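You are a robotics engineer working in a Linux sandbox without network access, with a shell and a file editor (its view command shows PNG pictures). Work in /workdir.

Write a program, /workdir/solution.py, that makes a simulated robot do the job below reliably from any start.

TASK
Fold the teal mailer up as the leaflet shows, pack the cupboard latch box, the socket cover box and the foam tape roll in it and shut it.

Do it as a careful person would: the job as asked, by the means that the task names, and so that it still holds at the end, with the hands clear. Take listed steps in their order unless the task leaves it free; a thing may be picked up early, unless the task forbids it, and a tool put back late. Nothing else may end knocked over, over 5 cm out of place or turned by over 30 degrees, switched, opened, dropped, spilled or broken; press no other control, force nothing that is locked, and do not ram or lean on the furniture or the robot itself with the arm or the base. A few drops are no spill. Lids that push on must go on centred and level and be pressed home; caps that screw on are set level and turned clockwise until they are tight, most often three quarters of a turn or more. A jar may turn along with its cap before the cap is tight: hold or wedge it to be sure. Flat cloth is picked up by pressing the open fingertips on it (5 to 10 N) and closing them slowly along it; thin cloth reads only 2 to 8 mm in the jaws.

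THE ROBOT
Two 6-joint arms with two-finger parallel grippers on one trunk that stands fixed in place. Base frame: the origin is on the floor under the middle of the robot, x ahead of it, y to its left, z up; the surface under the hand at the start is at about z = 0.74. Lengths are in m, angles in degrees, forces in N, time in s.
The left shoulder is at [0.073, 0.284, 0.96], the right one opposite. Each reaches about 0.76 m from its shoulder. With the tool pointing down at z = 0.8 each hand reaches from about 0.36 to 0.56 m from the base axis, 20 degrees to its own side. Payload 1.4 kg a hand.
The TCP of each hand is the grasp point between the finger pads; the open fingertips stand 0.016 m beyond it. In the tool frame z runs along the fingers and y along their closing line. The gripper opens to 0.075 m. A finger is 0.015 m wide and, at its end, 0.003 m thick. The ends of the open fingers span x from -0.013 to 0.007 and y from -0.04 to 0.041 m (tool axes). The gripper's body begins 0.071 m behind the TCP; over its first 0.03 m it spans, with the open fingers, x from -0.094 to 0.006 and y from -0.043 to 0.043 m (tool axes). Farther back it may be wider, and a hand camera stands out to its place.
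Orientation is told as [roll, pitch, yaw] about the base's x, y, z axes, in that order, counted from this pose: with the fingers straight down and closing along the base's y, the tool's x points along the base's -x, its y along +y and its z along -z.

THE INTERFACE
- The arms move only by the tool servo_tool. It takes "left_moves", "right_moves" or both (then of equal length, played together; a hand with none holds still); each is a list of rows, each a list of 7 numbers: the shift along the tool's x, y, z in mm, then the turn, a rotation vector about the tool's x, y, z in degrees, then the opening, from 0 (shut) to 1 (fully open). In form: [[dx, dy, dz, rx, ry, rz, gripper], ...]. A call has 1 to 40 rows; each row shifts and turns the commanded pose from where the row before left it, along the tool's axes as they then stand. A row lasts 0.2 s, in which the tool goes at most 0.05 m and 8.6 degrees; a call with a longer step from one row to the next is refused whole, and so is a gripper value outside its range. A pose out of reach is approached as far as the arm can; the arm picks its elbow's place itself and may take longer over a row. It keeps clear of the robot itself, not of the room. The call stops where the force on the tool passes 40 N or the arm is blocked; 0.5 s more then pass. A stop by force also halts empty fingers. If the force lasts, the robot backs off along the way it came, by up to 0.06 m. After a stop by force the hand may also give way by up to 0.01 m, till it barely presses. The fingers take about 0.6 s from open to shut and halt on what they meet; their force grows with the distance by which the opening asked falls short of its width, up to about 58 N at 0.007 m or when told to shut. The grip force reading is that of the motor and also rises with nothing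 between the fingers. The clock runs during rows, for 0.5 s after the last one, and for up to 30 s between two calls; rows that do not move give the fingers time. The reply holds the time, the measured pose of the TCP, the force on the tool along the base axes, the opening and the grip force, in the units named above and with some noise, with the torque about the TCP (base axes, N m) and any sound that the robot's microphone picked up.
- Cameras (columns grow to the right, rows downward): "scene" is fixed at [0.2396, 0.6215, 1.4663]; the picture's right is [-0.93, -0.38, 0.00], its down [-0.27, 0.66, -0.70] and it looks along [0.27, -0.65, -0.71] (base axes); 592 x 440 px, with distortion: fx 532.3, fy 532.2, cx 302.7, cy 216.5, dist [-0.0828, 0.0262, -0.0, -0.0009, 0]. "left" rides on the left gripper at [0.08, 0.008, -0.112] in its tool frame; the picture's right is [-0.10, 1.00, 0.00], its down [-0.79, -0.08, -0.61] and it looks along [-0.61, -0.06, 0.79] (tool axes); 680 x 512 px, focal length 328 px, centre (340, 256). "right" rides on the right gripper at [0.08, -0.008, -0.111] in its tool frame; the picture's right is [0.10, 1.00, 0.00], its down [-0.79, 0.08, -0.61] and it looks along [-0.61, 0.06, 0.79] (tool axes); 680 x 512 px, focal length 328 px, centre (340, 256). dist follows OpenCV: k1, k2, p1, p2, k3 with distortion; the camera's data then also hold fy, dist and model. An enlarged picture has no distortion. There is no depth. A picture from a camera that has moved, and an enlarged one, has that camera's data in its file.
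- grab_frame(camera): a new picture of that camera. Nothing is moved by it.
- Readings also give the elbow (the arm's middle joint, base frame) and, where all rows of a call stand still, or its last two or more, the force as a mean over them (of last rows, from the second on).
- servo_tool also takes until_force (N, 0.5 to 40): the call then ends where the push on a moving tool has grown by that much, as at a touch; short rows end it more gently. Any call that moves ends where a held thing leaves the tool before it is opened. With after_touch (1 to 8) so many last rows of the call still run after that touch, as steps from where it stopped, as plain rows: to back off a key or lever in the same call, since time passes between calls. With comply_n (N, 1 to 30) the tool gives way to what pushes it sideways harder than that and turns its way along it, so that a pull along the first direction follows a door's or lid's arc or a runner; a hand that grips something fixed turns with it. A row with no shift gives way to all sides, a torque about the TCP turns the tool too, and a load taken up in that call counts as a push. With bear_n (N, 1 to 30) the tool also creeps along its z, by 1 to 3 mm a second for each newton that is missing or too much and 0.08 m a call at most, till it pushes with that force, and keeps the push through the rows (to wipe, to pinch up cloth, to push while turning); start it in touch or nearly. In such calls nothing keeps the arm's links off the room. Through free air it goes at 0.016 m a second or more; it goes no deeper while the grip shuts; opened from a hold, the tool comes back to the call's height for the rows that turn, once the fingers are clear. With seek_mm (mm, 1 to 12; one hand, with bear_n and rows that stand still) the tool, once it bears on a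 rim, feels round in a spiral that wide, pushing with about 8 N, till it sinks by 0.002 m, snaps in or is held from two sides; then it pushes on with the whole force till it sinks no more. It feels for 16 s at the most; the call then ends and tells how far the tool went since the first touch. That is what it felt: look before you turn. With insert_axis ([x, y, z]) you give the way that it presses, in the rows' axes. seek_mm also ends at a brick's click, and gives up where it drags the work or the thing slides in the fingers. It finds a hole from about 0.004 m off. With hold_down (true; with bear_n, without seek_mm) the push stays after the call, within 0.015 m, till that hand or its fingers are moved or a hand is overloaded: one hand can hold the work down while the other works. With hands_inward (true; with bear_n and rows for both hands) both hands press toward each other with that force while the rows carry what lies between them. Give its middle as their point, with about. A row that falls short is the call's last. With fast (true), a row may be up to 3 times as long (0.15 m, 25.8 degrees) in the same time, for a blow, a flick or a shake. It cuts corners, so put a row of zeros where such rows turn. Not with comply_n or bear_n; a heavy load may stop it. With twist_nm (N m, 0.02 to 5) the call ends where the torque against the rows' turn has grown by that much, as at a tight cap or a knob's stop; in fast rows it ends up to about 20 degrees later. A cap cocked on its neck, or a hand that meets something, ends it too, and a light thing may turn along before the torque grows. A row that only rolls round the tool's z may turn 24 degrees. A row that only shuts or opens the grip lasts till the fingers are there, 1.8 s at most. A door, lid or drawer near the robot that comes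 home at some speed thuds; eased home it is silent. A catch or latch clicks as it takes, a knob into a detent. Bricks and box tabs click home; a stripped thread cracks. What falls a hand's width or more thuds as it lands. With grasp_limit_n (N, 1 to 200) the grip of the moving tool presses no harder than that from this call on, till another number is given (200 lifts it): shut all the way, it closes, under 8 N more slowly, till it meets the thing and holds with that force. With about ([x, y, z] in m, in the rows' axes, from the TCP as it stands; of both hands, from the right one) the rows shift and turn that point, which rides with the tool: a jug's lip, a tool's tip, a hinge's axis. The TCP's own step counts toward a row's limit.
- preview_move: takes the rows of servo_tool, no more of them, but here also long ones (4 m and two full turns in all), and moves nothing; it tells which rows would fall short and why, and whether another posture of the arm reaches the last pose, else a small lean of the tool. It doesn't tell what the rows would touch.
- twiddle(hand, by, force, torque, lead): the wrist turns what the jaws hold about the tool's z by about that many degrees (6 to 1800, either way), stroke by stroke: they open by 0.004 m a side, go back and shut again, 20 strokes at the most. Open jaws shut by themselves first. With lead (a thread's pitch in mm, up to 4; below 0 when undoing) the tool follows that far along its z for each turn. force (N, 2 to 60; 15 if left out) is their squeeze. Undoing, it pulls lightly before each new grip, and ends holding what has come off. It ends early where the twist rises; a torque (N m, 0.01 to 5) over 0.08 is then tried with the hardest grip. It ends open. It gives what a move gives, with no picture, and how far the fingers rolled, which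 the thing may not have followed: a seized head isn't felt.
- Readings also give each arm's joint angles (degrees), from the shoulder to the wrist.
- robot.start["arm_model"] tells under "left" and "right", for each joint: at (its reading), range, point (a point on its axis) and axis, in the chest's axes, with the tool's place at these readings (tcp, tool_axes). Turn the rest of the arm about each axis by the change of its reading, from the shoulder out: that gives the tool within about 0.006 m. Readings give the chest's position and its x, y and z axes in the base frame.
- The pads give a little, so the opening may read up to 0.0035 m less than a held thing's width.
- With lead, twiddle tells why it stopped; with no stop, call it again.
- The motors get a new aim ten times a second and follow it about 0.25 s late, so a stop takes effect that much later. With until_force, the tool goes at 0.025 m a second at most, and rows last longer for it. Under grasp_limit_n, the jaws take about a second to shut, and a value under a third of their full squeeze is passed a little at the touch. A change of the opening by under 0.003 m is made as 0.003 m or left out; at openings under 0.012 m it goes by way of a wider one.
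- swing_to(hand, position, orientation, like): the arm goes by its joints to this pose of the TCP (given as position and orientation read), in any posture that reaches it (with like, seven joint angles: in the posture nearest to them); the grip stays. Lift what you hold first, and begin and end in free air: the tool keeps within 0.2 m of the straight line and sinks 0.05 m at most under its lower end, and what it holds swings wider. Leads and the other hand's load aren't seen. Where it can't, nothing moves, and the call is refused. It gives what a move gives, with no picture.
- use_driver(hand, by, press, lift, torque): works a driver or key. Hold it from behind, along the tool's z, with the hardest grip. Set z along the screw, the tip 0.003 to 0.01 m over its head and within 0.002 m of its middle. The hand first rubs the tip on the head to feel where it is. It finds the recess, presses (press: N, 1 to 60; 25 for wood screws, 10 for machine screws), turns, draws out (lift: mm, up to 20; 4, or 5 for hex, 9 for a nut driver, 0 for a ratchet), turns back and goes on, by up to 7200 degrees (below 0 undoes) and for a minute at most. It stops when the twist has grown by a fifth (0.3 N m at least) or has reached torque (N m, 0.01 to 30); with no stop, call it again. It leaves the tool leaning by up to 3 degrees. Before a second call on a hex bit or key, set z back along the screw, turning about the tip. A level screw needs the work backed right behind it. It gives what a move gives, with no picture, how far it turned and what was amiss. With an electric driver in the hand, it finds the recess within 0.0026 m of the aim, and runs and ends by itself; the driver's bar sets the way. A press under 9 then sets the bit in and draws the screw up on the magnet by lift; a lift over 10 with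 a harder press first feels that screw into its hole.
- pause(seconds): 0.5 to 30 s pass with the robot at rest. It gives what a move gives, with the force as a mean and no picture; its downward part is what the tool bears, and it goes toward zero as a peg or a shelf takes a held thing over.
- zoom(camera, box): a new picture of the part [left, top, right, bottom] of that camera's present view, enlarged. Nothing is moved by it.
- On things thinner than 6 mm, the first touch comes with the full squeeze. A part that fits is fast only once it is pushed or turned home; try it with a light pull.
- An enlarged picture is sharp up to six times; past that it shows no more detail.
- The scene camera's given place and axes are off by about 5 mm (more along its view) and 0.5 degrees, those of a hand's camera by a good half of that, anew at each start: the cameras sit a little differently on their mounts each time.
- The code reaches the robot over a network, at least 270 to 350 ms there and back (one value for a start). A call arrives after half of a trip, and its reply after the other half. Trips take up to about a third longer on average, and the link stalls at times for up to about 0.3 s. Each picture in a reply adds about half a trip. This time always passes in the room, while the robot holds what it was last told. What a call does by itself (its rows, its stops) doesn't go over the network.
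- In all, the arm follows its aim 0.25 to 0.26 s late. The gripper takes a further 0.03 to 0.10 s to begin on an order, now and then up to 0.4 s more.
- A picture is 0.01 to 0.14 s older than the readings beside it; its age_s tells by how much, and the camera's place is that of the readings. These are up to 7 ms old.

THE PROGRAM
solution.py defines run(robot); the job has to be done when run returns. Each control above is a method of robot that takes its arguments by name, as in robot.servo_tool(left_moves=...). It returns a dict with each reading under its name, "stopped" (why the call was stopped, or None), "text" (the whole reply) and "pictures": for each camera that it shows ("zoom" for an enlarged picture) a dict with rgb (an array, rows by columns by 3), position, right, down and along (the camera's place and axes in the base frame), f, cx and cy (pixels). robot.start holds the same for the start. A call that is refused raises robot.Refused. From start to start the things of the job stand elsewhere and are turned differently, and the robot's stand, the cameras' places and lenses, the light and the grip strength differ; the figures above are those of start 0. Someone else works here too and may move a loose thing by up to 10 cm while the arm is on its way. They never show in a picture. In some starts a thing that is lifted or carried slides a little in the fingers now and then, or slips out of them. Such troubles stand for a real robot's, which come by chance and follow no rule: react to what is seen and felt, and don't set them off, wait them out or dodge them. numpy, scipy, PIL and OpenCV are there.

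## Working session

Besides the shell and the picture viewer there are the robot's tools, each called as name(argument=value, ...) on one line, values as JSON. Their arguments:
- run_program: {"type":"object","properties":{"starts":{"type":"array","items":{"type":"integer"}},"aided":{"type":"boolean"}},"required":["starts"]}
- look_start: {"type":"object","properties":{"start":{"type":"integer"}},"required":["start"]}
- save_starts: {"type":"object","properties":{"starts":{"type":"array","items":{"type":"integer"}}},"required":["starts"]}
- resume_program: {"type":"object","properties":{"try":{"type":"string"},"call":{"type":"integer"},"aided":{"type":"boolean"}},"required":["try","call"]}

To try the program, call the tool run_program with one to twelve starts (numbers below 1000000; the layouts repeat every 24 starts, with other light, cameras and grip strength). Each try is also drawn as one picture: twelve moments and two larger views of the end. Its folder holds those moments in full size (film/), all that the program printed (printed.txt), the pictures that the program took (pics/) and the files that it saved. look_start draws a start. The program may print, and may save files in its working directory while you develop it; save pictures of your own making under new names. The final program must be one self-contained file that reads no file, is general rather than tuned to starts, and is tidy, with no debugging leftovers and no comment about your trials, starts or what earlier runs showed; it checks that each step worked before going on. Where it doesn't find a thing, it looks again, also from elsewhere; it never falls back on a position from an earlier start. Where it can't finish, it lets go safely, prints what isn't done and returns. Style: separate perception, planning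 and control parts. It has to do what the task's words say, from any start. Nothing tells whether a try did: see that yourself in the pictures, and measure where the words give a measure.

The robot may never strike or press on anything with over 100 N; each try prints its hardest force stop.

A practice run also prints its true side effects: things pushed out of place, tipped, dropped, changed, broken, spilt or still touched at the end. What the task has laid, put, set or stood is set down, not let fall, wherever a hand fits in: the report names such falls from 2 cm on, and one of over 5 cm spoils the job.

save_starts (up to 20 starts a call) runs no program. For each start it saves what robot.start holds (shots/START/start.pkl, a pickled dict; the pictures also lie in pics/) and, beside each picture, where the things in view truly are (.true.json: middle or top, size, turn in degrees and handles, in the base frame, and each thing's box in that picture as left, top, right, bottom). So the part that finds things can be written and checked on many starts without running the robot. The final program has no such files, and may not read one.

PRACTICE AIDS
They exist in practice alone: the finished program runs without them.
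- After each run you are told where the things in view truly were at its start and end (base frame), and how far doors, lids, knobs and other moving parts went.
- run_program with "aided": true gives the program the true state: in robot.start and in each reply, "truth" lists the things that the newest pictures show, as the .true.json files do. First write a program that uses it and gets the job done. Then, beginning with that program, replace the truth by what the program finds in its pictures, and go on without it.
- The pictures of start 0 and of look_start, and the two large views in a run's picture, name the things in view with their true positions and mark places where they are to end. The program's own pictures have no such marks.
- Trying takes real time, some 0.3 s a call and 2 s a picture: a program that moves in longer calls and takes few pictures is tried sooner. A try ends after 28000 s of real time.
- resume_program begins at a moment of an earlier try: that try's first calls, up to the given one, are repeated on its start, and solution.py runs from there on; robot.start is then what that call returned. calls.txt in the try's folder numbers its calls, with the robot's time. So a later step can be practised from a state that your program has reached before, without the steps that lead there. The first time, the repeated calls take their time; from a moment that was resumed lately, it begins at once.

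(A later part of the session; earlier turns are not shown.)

View /workdir/dev/survey0.png

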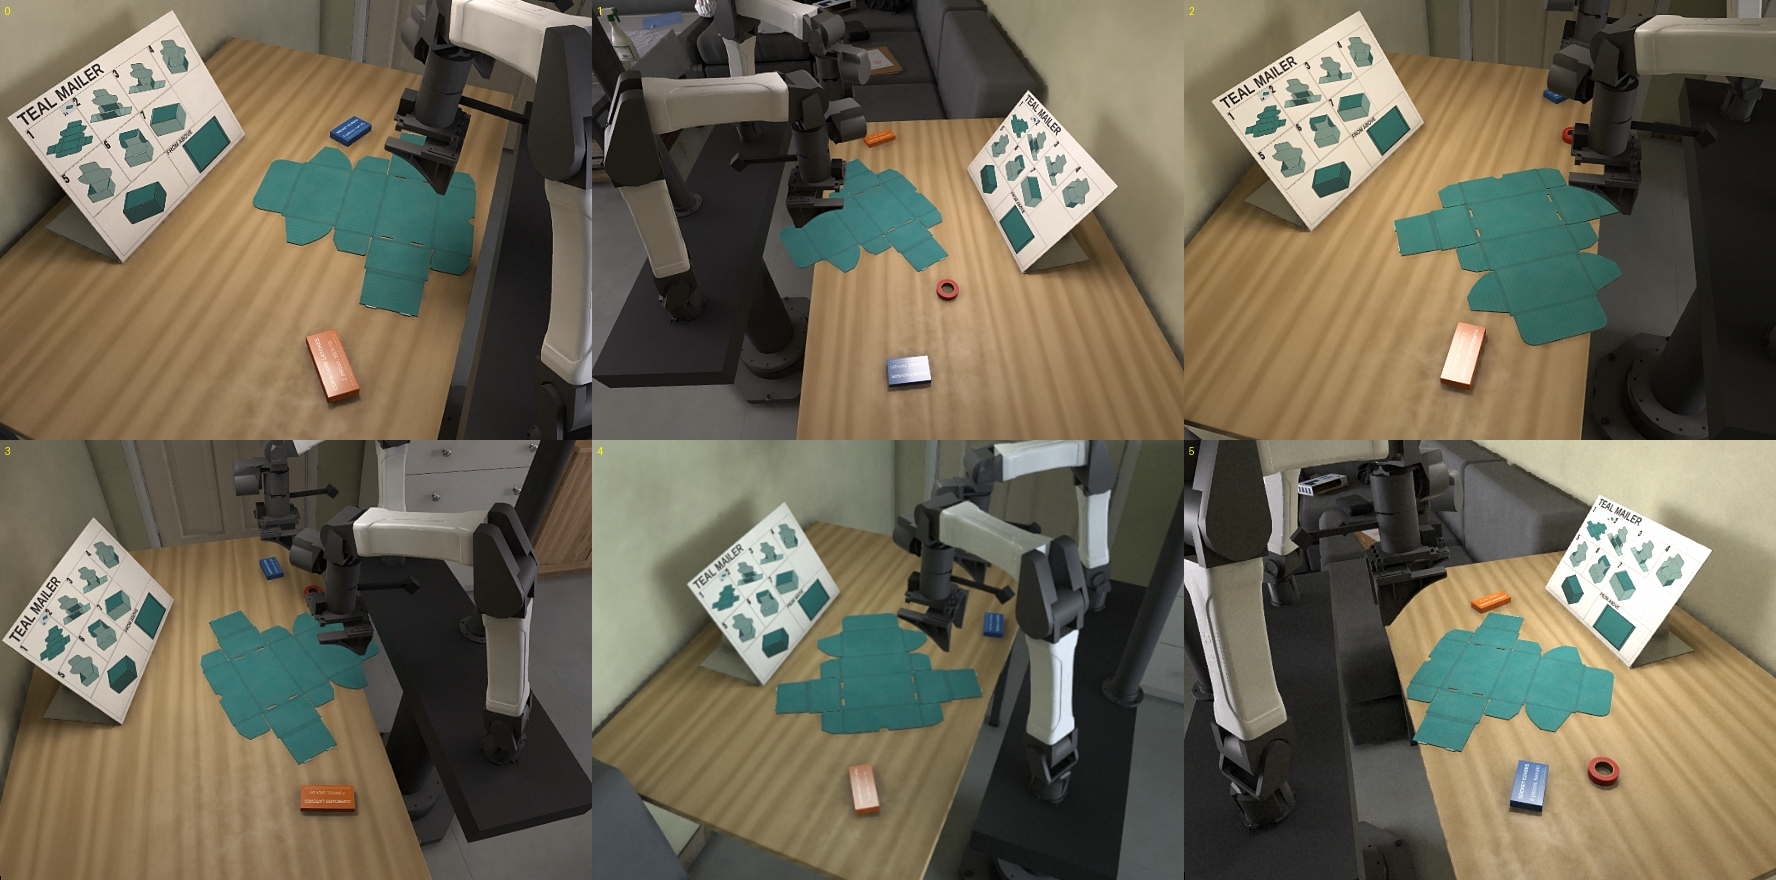

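View /workdir/dev/survey1.png

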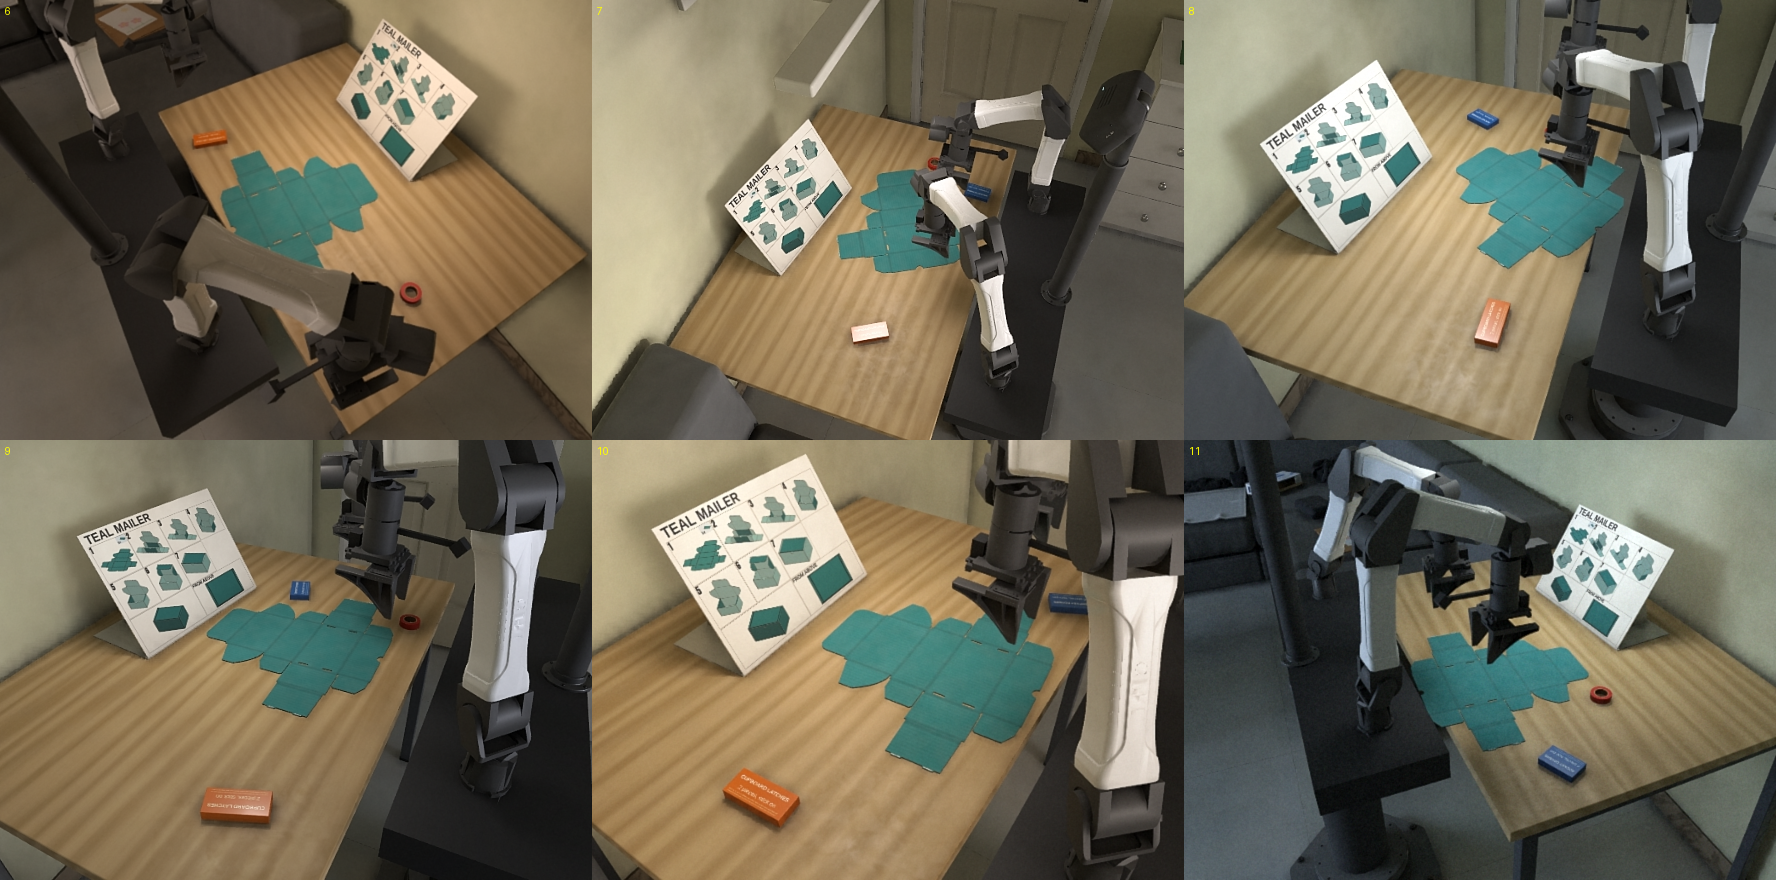

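View /workdir/dev/survey2.png

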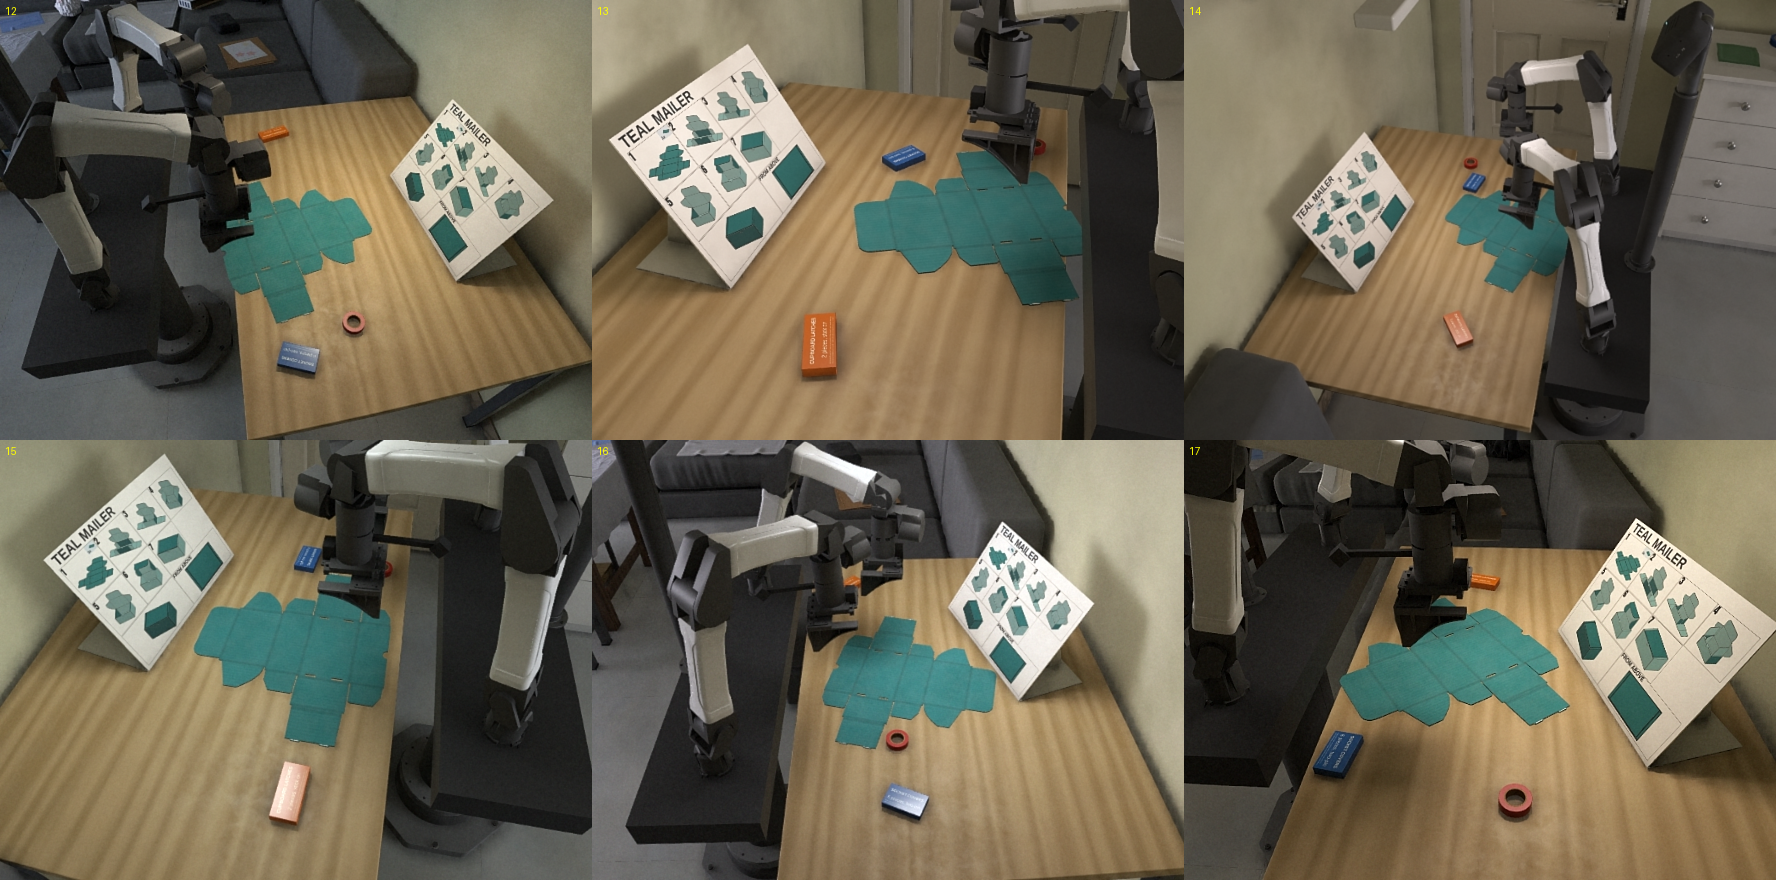

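View /workdir/dev/survey3.png

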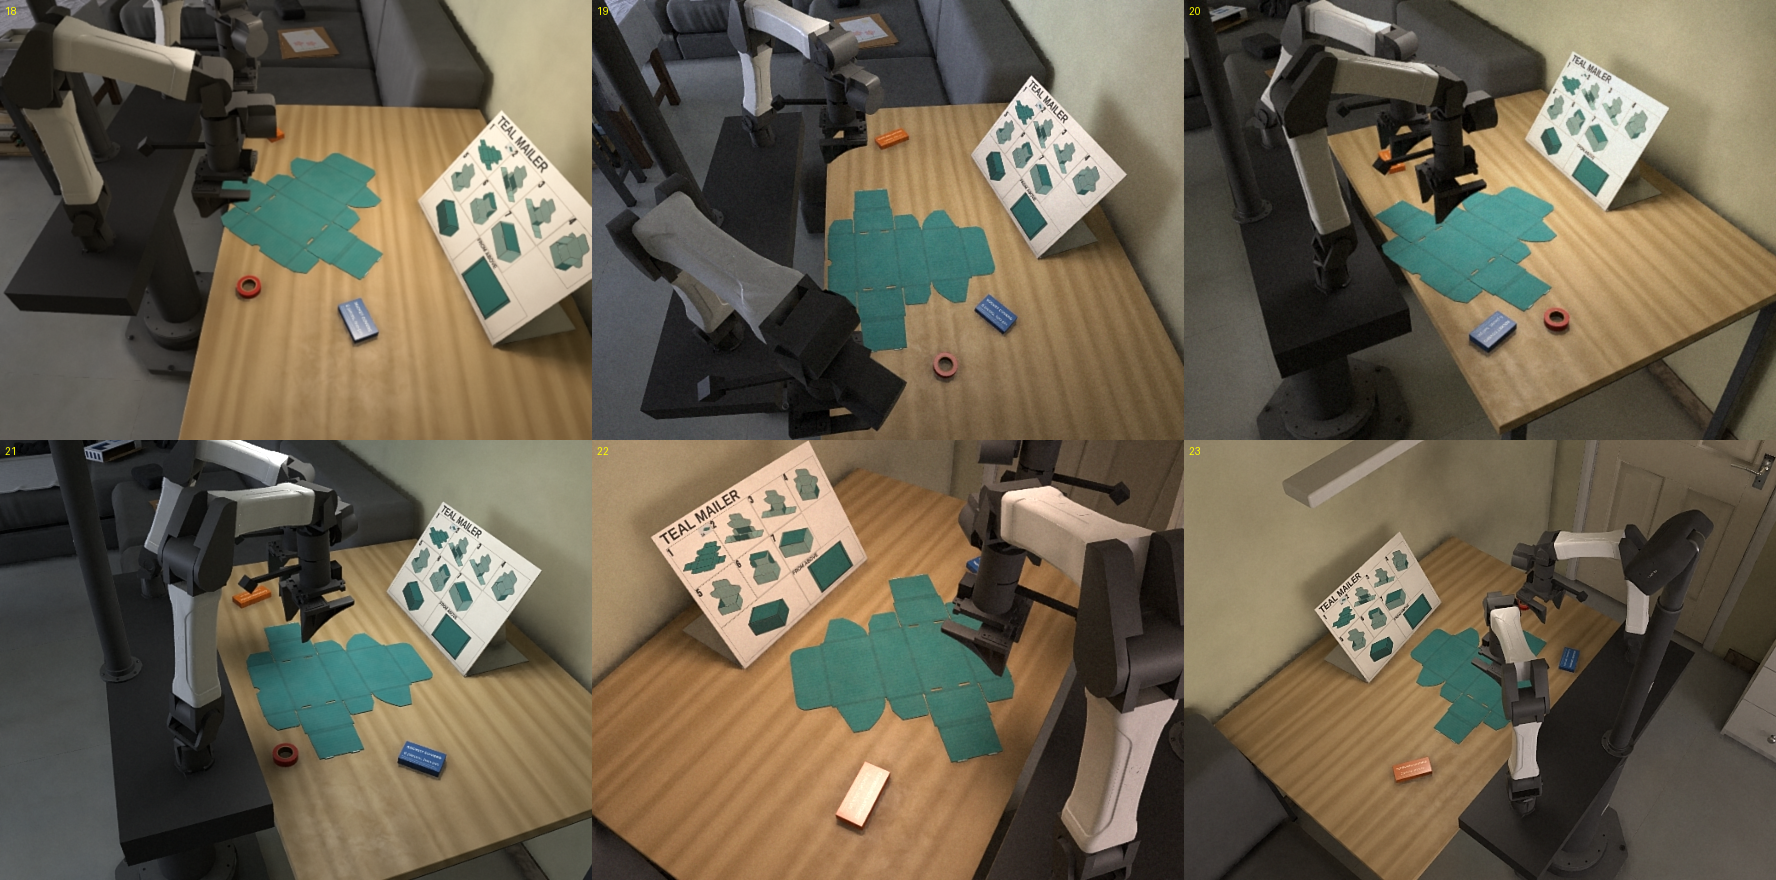

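```bash
cd /workdir; cat > solution.py <<'E'
import numpy as np, json
def run(robot):
    print(json.dumps(robot.start.get('truth'),indent=0)[:200])
    print([m for m in dir(robot) if not m.startswith('_')])
    r=robot.zoom(camera='scene',box=[0,0,260,270])
    print(r['text'], r.keys())
    r=robot.zoom(camera='scene',box=[20,70,150,200])
    r=robot.zoom(camera='scene',box=[90,20,220,150])
    r=robot.zoom(camera='scene',box=[60,130,190,260])
    r=robot.zoom(camera='scene',box=[240,130,490,330])
    r=robot.zoom(camera='right',box=[240,40,680,350])
    r=robot.zoom(camera='left',box=[290,40,510,210])
    r=robot.servo_tool(left_moves=[[0,0,0,0,0,0,0]]*4)
    print(r['text'], r.keys(), r['pictures'].keys())
    print(r.get('truth'))
    r=robot.pause(seconds=0.5)
    print(r['text'], r.keys(), r['pictures'].keys())
    print(r.get('truth'))
    r=robot.preview_move(left_moves=[[-500,0,0,0,0,0,0]])
    print(r['text'], r.keys())
    r=robot.grab_frame(camera='left')
    print(r['text'], r.keys())
E
```

```text
(no output)
```

run_program(starts=[0], aided=true)

```text
start 0: the program ran to its end; ended at 7 s after 11 calls; force stops 0; side effects: none; picture: runs/004_start0/film.png
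truly, at the start (base frame, m): teal mailer middle [0.33, -0.142, 0.741], turned -84.0 degrees; cupboard latch box middle [0.353, 0.232, 0.749], turned -51.0 degrees; teal mailer inside top [0.334, -0.141, 0.743], turned -84.0 degrees; socket cover box middle [0.511, -0.332, 0.748], turned -111.0 degrees; foam tape roll middle [0.357, -0.535, 0.748], turned -3.0 degrees; teal mailer left front ear middle [0.228, -0.039, 0.741], turned to -0.0 degrees (shut 90.0, open 0.0); teal mailer left outer wall middle [0.315, -0.013, 0.741], turned to -0.0 degrees (shut 90.0, open 0.0); teal mailer left wall top middle [0.31, 0.027, 0.741], turned to 0.0 degrees (shut 90.0, open 0.0); teal mailer left inner wall middle [0.306, 0.066, 0.741], turned to 0.0 degrees (shut 90.0, open 0.0); teal mailer front wall middle [0.24, -0.152, 0.741], turned to 0.0 degrees (shut 90.0, open 0.0); teal mailer left back ear middle [0.405, -0.019, 0.741], turned to 0.0 degrees (shut 90.0, open 0.0); teal mailer right front ear middle [0.254, -0.265, 0.741], turned to -0.0 degrees (shut 90.0, open 0.0); teal mailer right outer wall middle [0.344, -0.271, 0.741], turned to -0.0 degrees (shut 90.0, open 0.0); teal mailer right wall top middle [0.349, -0.311, 0.741], turned to 0.0 degrees (shut 90.0, open 0.0); teal mailer back wall middle [0.42, -0.132, 0.741], turned to -0.0 degrees (shut 90.0, open 0.0); teal mailer right inner wall middle [0.353, -0.35, 0.741], turned to 0.0 degrees (shut 90.0, open 0.0)
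truly, at the end (base frame, m): teal mailer middle [0.33, -0.142, 0.741], turned -84.0 degrees; cupboard latch box middle [0.353, 0.232, 0.749], turned -51.0 degrees; teal mailer inside top [0.334, -0.141, 0.743], turned -84.0 degrees; socket cover box middle [0.511, -0.332, 0.748], turned -111.0 degrees; foam tape roll middle [0.357, -0.535, 0.748], turned -3.0 degrees; teal mailer left front ear middle [0.228, -0.039, 0.741], turned to -0.0 degrees (shut 90.0, open 0.0); teal mailer left outer wall middle [0.315, -0.013, 0.741], turned to -0.0 degrees (shut 90.0, open 0.0); teal mailer left wall top middle [0.31, 0.027, 0.741], turned to 0.0 degrees (shut 90.0, open 0.0); teal mailer left inner wall middle [0.306, 0.066, 0.741], turned to 0.0 degrees (shut 90.0, open 0.0); teal mailer front wall middle [0.24, -0.152, 0.741], turned to 0.0 degrees (shut 90.0, open 0.0); teal mailer left back ear middle [0.405, -0.019, 0.741], turned to 0.0 degrees (shut 90.0, open 0.0); teal mailer right front ear middle [0.254, -0.265, 0.741], turned to -0.0 degrees (shut 90.0, open 0.0); teal mailer right outer wall middle [0.344, -0.271, 0.741], turned to -0.0 degrees (shut 90.0, open 0.0); teal mailer right wall top middle [0.349, -0.311, 0.741], turned to 0.0 degrees (shut 90.0, open 0.0); teal mailer back wall middle [0.42, -0.132, 0.741], turned to -0.0 degrees (shut 90.0, open 0.0); teal mailer right inner wall middle [0.353, -0.35, 0.741], turned to 0.0 degrees (shut 90.0, open 0.0)
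truly, parts that move: teal mailer left front ear turns from 90 (shut) to 0 (open) degrees: -0 at the start, -0 to -0 on the way, -0 at the end; teal mailer left outer wall turns from 90 (shut) to 0 (open) degrees: -0 at the start, -0 to -0 on the way, -0 at the end; teal mailer left wall top turns from 90 (shut) to 0 (open) degrees: 0 at the start, 0 to 0 on the way, 0 at the end; teal mailer left inner wall turns from 90 (shut) to 0 (open) degrees: 0 at the start, 0 to 0 on the way, 0 at the end; teal mailer front wall turns from 90 (shut) to 0 (open) degrees: 0 at the start, 0 to 0 on the way, 0 at the end; teal mailer left back ear turns from 90 (shut) to 0 (open) degrees: 0 at the start, 0 to 0 on the way, 0 at the end; teal mailer right front ear turns from 90 (shut) to 0 (open) degrees: -0 at the start, -0 to -0 on the way, -0 at the end; teal mailer right outer wall turns from 90 (shut) to 0 (open) degrees: -0 at the start, -0 to -0 on the way, -0 at the end
23, -0.02, 0.741]], 'moves': 'turns', 'axis': [0.99, 0.11, 0.0], 'pivot': [0.229, -0.063, 0.741], 'now': -0.0, 'shut_open': [90.0, 0.0]}, {'name': 'teal mailer left outer wall', 'centre': [0.315, -0.013, 0.741], 'moves': 'turns', 'axis': [0.99, 0.11, 0.0], 'pivot': [0.319, -0.049, 0.741], 'now': -0.0, 'shut_open': [90.0, 0.0]}, {'name': 'teal mailer left wall top', 'centre': [0.31, 0.027, 0.741], 'moves': 'turns', 'axis': [0.99, 0.11, 0.0], 'pivot': [0.311, 0.023, 0.741], 'now': 0.0, 'shut_open': [90.0, 0.0]}, {'name': 'teal mailer left inner wall', 'centre': [0.306, 0.066, 0.741], 'handles': [[0.303, 0.094, 0.741]], 'moves': 'turns', 'axis': [0.99, 0.11, 0.0], 'pivot': [0.31, 0.03, 0.741], 'now': 0.0, 'shut_open': [90.0, 0.0]}, {'name': 'teal mailer front wall', 'centre': [0.24, -0.152, 0.741], 'moves': 'turns',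 'axis': [-0.11, 0.99, 0.0], 'pivot': [0.276, -0.148, 0.741], 'now': 0.0, 'shut_open': [90.0, 0.0]}, {'name': 'teal mailer left back ear', 'centre': [0.405, -0.019, 0.741], 'handles': [[0.399, -0.001, 0.741]], 'moves': 'turns', 'axis': [0.99, 0.11, 0.0], 'pivot': [0.41, -0.042, 0.741], 'now': 0.0, 'shut_open': [90.0, 0.0]}, {'name': 'teal mailer right front ear', 'centre': [0.254, -0.265, 0.741], 'handles': [[0.26, -0.283, 0.741]], 'moves': 'turns', 'axis': [-0.99, -0.11, 0.0], 'pivot': [0.249, -0.242, 0.741], 'now': -0.0, 'shut_open': [90.0, 0.0]}, {'name': 'teal mailer right outer wall', 'centre': [0.344, -0.271, 0.741], 'moves': 'turns', 'axis': [-0.99, -0.11, 0.0], 'pivot': [0.34, -0.235, 0.741], 'now': -0.0, 'shut_open': [90.0, 0.0]}, {'name': 'teal mailer right wall top', 'centre': [0.349, -0.311, 0.741], 'moves': 'turns', 'axis': [-0.99, -0.11, 0.0], 'pivot': [0.348, -0.307, 0.741], 'now': 0.0, 'shut_open': [90.0, 0.0]}, {'name': 'teal mailer back wall', 'centre': [0.42, -0.132, 0.741], 'moves': 'turns', 'axis': [0.11, -0.99, 0.0], 'pivot': [0.383, -0.136, 0.741], 'now': -0.0, 'shut_open': [90.0, 0.0]}, {'name': 'teal mailer right inner wall', 'centre': [0.353, -0.35, 0.741], 'handles': [[0.356, -0.378, 0.741]], 'moves': 'turns', 'axis': [-0.99, -0.11, 0.0], 'pivot': [0.349, -0.314, 0.741], 'now': 0.0, 'shut_open': [90.0, 0.0]}]
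left hand would fall short: row 1 (row 1: joint 4 at its end (1 is at the shoulder); short by 0.421 m and 0.0 degrees; no clear posture reaches the last pose from here) dict_keys(['stopped', 'text', 'left hand would fall short', 'truth', 'pictures'])
taken dict_keys(['stopped', 'text', 'taken', 'truth', 'pictures'])
```

```bash
cd /workdir; ls -R runs/004_start0; cut -c1-400 runs/004_start0/printed.txt | head -90; cat runs/004_start0/calls.txt; python3 -c "
from PIL import Image;import glob
for f in sorted(glob.glob('runs/004_start0/pics/*.png')): print(f,Image.open(f).size)"
```

```text
runs/004_start0:
calls.txt
film
film.png
pics
printed.txt
solution.py

runs/004_start0/film:
00_0s.png
01_0s.png
02_0s.png
03_5s.png
04_5s.png
05_5s.png
06_5s.png
07_5s.png
08_5s.png
09_7s.png
10_7s.png
11_7s.png

runs/004_start0/pics:
000_left.json
000_left.png
000_right.json
000_right.png
000_scene.json
000_scene.png
001_zoom.json
001_zoom.png
002_zoom.json
002_zoom.png
003_zoom.json
003_zoom.png
004_zoom.json
004_zoom.png
005_zoom.json
005_zoom.png
006_zoom.json
006_zoom.png
007_zoom.json
007_zoom.png
012_left.json
012_left.png
[
{
"name": "teal mailer",
"centre": [
0.33,
-0.142,
0.741
],
"size": [
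0.186,
0.108,
0.003
],
"yaw": -84.0,
"tilt": 0,
"foot_top_z": [
0.74,
0.743
]
},
{
"name": "cupboard latch box",
"centre": [
0.3
['Refused', 'start']
1.59 times; it has an f, cx and cy of its own dict_keys(['stopped', 'text', '1.59 times; it has an f, cx and cy of its own', 'truth', 'pictures'])
time: 5.3
left_position: [0.2734, -0.017, 0.9533]
left_orientation: [-0.1, -0.5, -0.2]
left_wrist_force: [-0.5, -0.3, -0.4]
left_mean force: [-0.11, 0.18, -0.08]
left_torque: [0.02, 0.0, 0.05]
left_width: 0.0
left_grip_force: 42.7
left_joint angles: [51.0, 30.7, 0.0, 71.5, 77.4, 90.3, 50.8]
left_elbow: [0.157, 0.18, 1.187]
right_position: [0.2563, -0.2989, 0.9985]
right_orientation: [0.3, -0.1, 0.4]
right_wrist_force: [0.2, 0.6, -0.1]
right_mean force: [0.16, 0.03, -0.11]
right_torque: [0.0, 0.0, 0.02]
right_width: 0.075
right_grip_force: 0.0
right_joint angles: [0.2, -6.9, 0.0, 106.9, 79.9, 89.7, -0.2]
right_elbow: [0.0482, -0.3001, 1.222]
left joints allow a turn about the tool's z of: [180.0, -60.0]
chest position: [-0.0001, 0.0001, 0.9601]
chest axes: [[1.0, 0.0, 0.0], [0.0, 1.0, 0.0], [0.0, 0.0, 1.0]] dict_keys(['stopped', 'text', 'time', 'left_position', 'left_orientation', 'left_wrist_force', 'left_mean force', 'left_torque', 'left_width', 'left_grip_force', 'left_joint angles', 'left_elbow', 'right_position', 'right_orientation', 'right_wrist_force', 'right_mean force', 'right_torque', 'right_width', 'right_grip_force', 'right_j
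[{'name': 'teal mailer', 'centre': [0.33, -0.142, 0.741], 'size': [0.186, 0.108, 0.003], 'yaw': -84.0, 'tilt': 0, 'foot_top_z': [0.74, 0.743]}, {'name': 'cupboard latch box', 'centre': [0.353, 0.232, 0.749], 'size': [0.105, 0.048, 0.018], 'yaw': -51.0, 'tilt': 0, 'foot_top_z': [0.74, 0.758]}, {'name': 'teal mailer inside', 'top': [0.334, -0.141, 0.743], 'size': [0.142, 0.081], 'yaw': -84.0}, {'nam
time: 6.6
left_position: [0.2734, -0.017, 0.9533]
left_orientation: [-0.1, -0.5, -0.2]
left_wrist_force: [0.4, 0.3, -0.6]
left_mean force: [-0.05, 0.3, -0.12]
left_torque: [0.0, -0.04, -0.01]
left_width: 0.0
left_grip_force: 42.8
left_joint angles: [51.0, 30.7, 0.0, 71.5, 77.4, 90.3, 50.8]
left_elbow: [0.157, 0.18, 1.187]
right_position: [0.2563, -0.2989, 0.9985]
right_orientation: [0.3, -0.1, 0.4]
right_wrist_force: [0.0, 0.2, -0.5]
right_mean force: [-0.34, 0.13, -0.25]
right_torque: [-0.01, 0.02, -0.02]
right_width: 0.075
right_grip_force: 0.0
right_joint angles: [0.2, -6.9, 0.0, 106.9, 79.9, 89.7, -0.2]
right_elbow: [0.0482, -0.3001, 1.222]
chest position: [-0.0001, 0.0001, 0.9601]
chest axes: [[1.0, 0.0, 0.0], [0.0, 1.0, 0.0], [0.0, 0.0, 1.0]] dict_keys(['stopped', 'text', 'time', 'left_position', 'left_orientation', 'left_wrist_force', 'left_mean force', 'left_torque', 'left_width', 'left_grip_force', 'left_joint angles', 'left_elbow', 'right_position', 'right_orientation', 'right_wrist_force', 'right_mean force', 'right_torque', 'right_width', 'right_grip_force', 'right_j
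[{'name': 'teal mailer', 'centre': [0.33, -0.142, 0.741], 'size': [0.186, 0.108, 0.003], 'yaw': -84.0, 'tilt': 0, 'foot_top_z': [0.74, 0.743]}, {'name': 'cupboard latch box', 'centre': [0.353, 0.232, 0.749], 'size': [0.105, 0.048, 0.018], 'yaw': -51.0, 'tilt': 0, 'foot_top_z': [0.74, 0.758]}, {'name': 'teal mailer inside', 'top': [0.334, -0.141, 0.743], 'size': [0.142, 0.081], 'yaw': -84.0}, {'nam
left hand would fall short: row 1 (row 1: joint 4 at its end (1 is at the shoulder); short by 0.421 m and 0.0 degrees; no clear posture reaches the last pose from here) dict_keys(['stopped', 'text', 'left hand would fall short', 'truth', 'pictures'])
taken dict_keys(['stopped', 'text', 'taken', 'truth', 'pictures'])
1 0.2 s zoom
2 0.6 s zoom
3 1.1 s zoom
4 1.5 s zoom
5 1.9 s zoom
6 2.4 s zoom
7 2.8 s zoom
8 5.3 s servo_tool
9 6.6 s pause
10 6.9 s preview_move
11 7.2 s grab_frame
runs/004_start0/pics/000_left.png (680, 512)
runs/004_start0/pics/000_right.png (680, 512)
runs/004_start0/pics/000_scene.png (592, 440)
runs/004_start0/pics/001_zoom.png (592, 444)
runs/004_start0/pics/002_zoom.png (592, 444)
runs/004_start0/pics/003_zoom.png (592, 444)
runs/004_start0/pics/004_zoom.png (592, 444)
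runs/004_start0/pics/005_zoom.png (592, 444)
runs/004_start0/pics/006_zoom.png (680, 512)
runs/004_start0/pics/007_zoom.png (680, 512)
runs/004_start0/pics/012_left.png (680, 512)
```

```bash
cd /workdir; python3 -c "
from PIL import Image
im=Image.new('RGB',(592*3,444*2))
for i in range(4):
    a=Image.open(f'runs/004_start0/pics/00{i+1}_zoom.png'); 
    im.paste(a.resize((888,666)),(888*(i%2),666*(i//2))) if 0 else None
im=Image.new('RGB',(888*2,666*2))
for i in range(4):
    a=Image.open(f'runs/004_start0/pics/00{i+1}_zoom.png'); im.paste(a.resize((888,666),Image.LANCZOS),(888*(i%2),666*(i//2)))
im.save('dev/a.png')
im=Image.new('RGB',(680*2,512*2))
for i,f in enumerate(['005_zoom','006_zoom','007_zoom','012_left']):
    a=Image.open(f'runs/004_start0/pics/{f}.png'); im.paste(a,(680*(i%2),512*(i//2)))
im.save('dev/b.png')
"
```

```text
(no output)
```

View /workdir/dev/a.png

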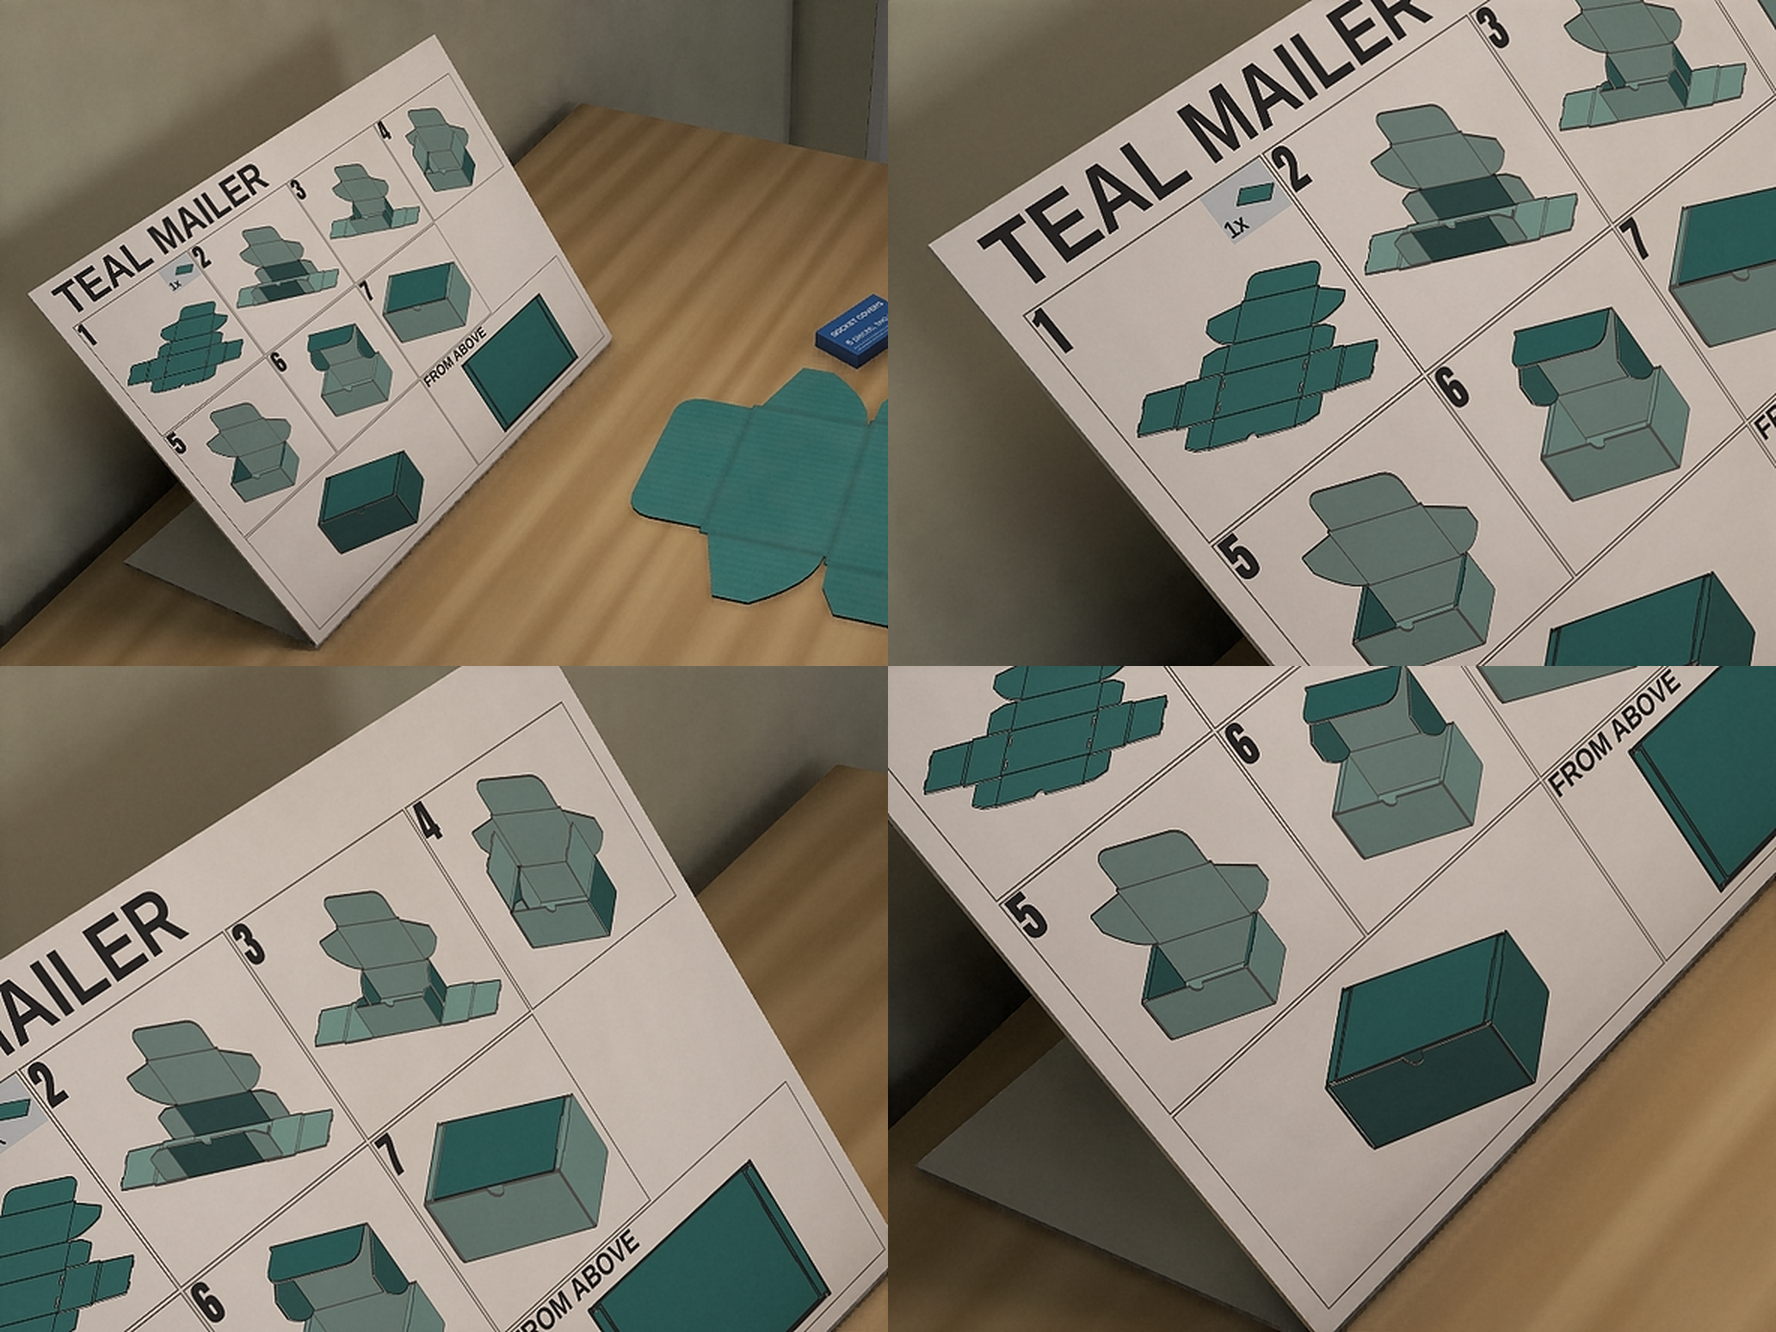

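View /workdir/dev/b.png

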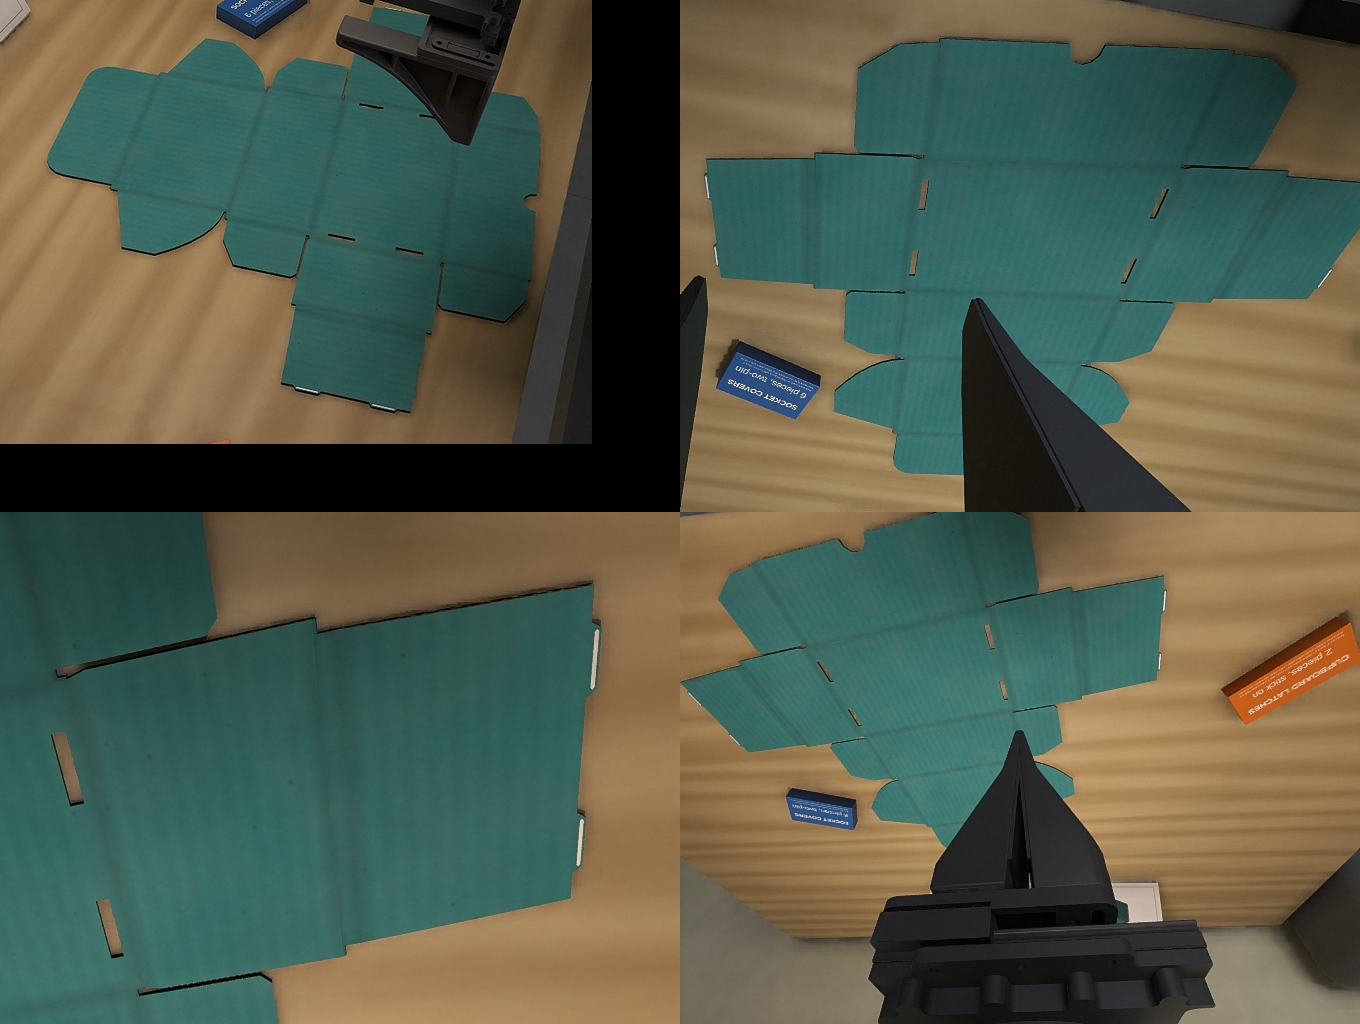

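```bash
cd /workdir; cat > dev/parts.py <<'E'
import json,glob,numpy as np,collections
D=collections.defaultdict(list)
for s in range(24):
    T={}
    for f in glob.glob(f'shots/{s}/pics/*.true.json'):
        for t in json.load(open(f))['things']: T[t['name']]=t
    m=T['teal mailer']; c=np.array(m['centre'][:2])
    if 'teal mailer left inner wall' in T and 'teal mailer right inner wall' in T:
        d=np.array(T['teal mailer left inner wall']['centre'][:2])-T['teal mailer right inner wall']['centre'][:2]; d/=np.linalg.norm(d)
        b=np.array([d[1],-d[0]])
    else:
        a=np.radians(m['yaw']+90); b=np.array([np.cos(a),np.sin(a)]); d=np.array([-b[1],b[0]])
    for n,t in T.items():
        if 'mailer' in n:
            for k in('centre','pivot','top'):
                if k in t: p=np.array(t[k][:2])-c; D[n,k].append([p@b,p@d])
            if 'handles' in t: p=np.array(t['handles'][0][:2])-c; D[n,'h'].append([p@b,p@d])
            if 'shut_open' in t: D[n,'so'].append(np.array(t['shut_open'])/1000)
for k in sorted(D): print(k,len(D[k]),np.round(np.mean(D[k],0)*1000,1),np.round(np.std(D[k],0)*1000,1))
E
python3 dev/parts.py
```

```text
('teal mailer', 'centre') 24 [0. 0.] [0. 0.]
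('teal mailer back wall', 'centre') 16 [90.5 -0. ] [0.4 0.7]
('teal mailer back wall', 'pivot') 16 [53.9 -0.1] [0.3 0.4]
('teal mailer back wall', 'so') 16 [90.  0.] [0. 0.]
('teal mailer front wall', 'centre') 19 [-90.3   0.1] [0.3 0.4]
('teal mailer front wall', 'pivot') 19 [-54.1   0.1] [0.3 0.4]
('teal mailer front wall', 'so') 19 [90.  0.] [0. 0.]
('teal mailer inside', 'top') 24 [3.9 0.1] [0.4 0.4]
('teal mailer left back ear', 'centre') 19 [ 88.9 114. ] [0.4 0.5]
('teal mailer left back ear', 'h') 19 [ 85.2 131.9] [0.5 0.5]
('teal mailer left back ear', 'pivot') 19 [91.1 89.9] [0.5 0.6]
('teal mailer left back ear', 'so') 19 [90.  0.] [0. 0.]
('teal mailer left front ear', 'centre') 21 [-89.2 114. ] [0.5 0.4]
('teal mailer left front ear', 'h') 21 [-85.3 132. ] [0.5 0.4]
('teal mailer left front ear', 'pivot') 21 [-91.3  90. ] [0.5 0.4]
('teal mailer left front ear', 'so') 21 [90.  0.] [0. 0.]
('teal mailer left inner wall', 'centre') 19 [  0. 209.] [0.6 0.5]
('teal mailer left inner wall', 'h') 19 [-2.000e-01  2.375e+02] [0.7 0.4]
('teal mailer left inner wall', 'pivot') 19 [-1.000e-01  1.732e+02] [0.6 0.3]
('teal mailer left inner wall', 'so') 19 [90.  0.] [0. 0.]
('teal mailer left lid wing', 'centre') 8 [178.4 109.2] [0.6 1.1]
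('teal mailer left lid wing', 'h') 8 [187.9 138.2] [0.6 1.2]
('teal mailer left lid wing', 'pivot') 8 [177.6  82.1] [0.5 1.1]
('teal mailer left lid wing', 'so') 8 [90.  0.] [0. 0.]
('teal mailer left outer wall', 'centre') 20 [ -0.  129.9] [0.5 0.4]
('teal mailer left outer wall', 'pivot') 20 [-0.1 93.4] [0.4 0.5]
('teal mailer left outer wall', 'so') 20 [90.  0.] [0. 0.]
('teal mailer left wall top', 'centre') 20 [ -0.2 169.9] [0.6 0.4]
('teal mailer left wall top', 'pivot') 20 [ -0.2 166.3] [0.5 0.4]
('teal mailer left wall top', 'so') 20 [90.  0.] [0. 0.]
('teal mailer lid', 'centre') 7 [ 1.794e+02 -1.000e-01] [0.3 1.2]
('teal mailer lid', 'pivot') 7 [ 1.269e+02 -1.000e-01] [0.4 0.8]
('teal mailer lid', 'so') 7 [90.  0.] [0. 0.]
('teal mailer right back ear', 'centre') 15 [  89.  -114.2] [0.5 0.3]
('teal mailer right back ear', 'h') 15 [  85.1 -132. ] [0.6 0.4]
('teal mailer right back ear', 'pivot') 15 [ 91.1 -89.8] [0.6 0.4]
('teal mailer right back ear', 'so') 15 [90.  0.] [0. 0.]
('teal mailer right front ear', 'centre') 21 [ -89.1 -113.9] [0.5 0.4]
('teal mailer right front ear', 'h') 21 [ -85.3 -131.8] [0.6 0.5]
('teal mailer right front ear', 'pivot') 21 [-91.4 -89.8] [0.5 0.4]
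('teal mailer right front ear', 'so') 21 [90.  0.] [0. 0.]
('teal mailer right inner wall', 'centre') 21 [-1.000e-01 -2.091e+02] [0.7 0.3]
('teal mailer right inner wall', 'h') 21 [-1.000e-01 -2.374e+02] [0.7 0.3]
('teal mailer right inner wall', 'pivot') 21 [-1.000e-01 -1.731e+02] [0.6 0.4]
('teal mailer right inner wall', 'so') 21 [90.  0.] [0. 0.]
('teal mailer right lid wing', 'centre') 7 [ 178.4 -109.4] [0.5 0.9]
('teal mailer right lid wing', 'h') 7 [ 187.9 -138.4] [0.7 0.8]
('teal mailer right lid wing', 'pivot') 7 [177.6 -82.3] [0.5 0.8]
('teal mailer right lid wing', 'so') 7 [90.  0.] [0. 0.]
('teal mailer right outer wall', 'centre') 23 [-1.000e-01 -1.299e+02] [0.6 0.3]
('teal mailer right outer wall', 'pivot') 23 [  0.  -93.2] [0.4 0.4]
('teal mailer right outer wall', 'so') 23 [90.  0.] [0. 0.]
('teal mailer right wall top', 'centre') 21 [-1.000e-01 -1.699e+02] [0.7 0.3]
('teal mailer right wall top', 'pivot') 21 [-1.000e-01 -1.663e+02] [0.6 0.4]
('teal mailer right wall top', 'so') 21 [90.  0.] [0. 0.]
('teal mailer tuck flap', 'centre') 5 [264.5  -0.4] [0.3 1.1]
('teal mailer tuck flap', 'h') 5 [289.5  -0.4] [0.2 1.3]
('teal mailer tuck flap', 'pivot') 5 [231.5  -0.5] [0.2 1.2]
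('teal mailer tuck flap', 'so') 5 [90.  0.] [0. 0.]
```

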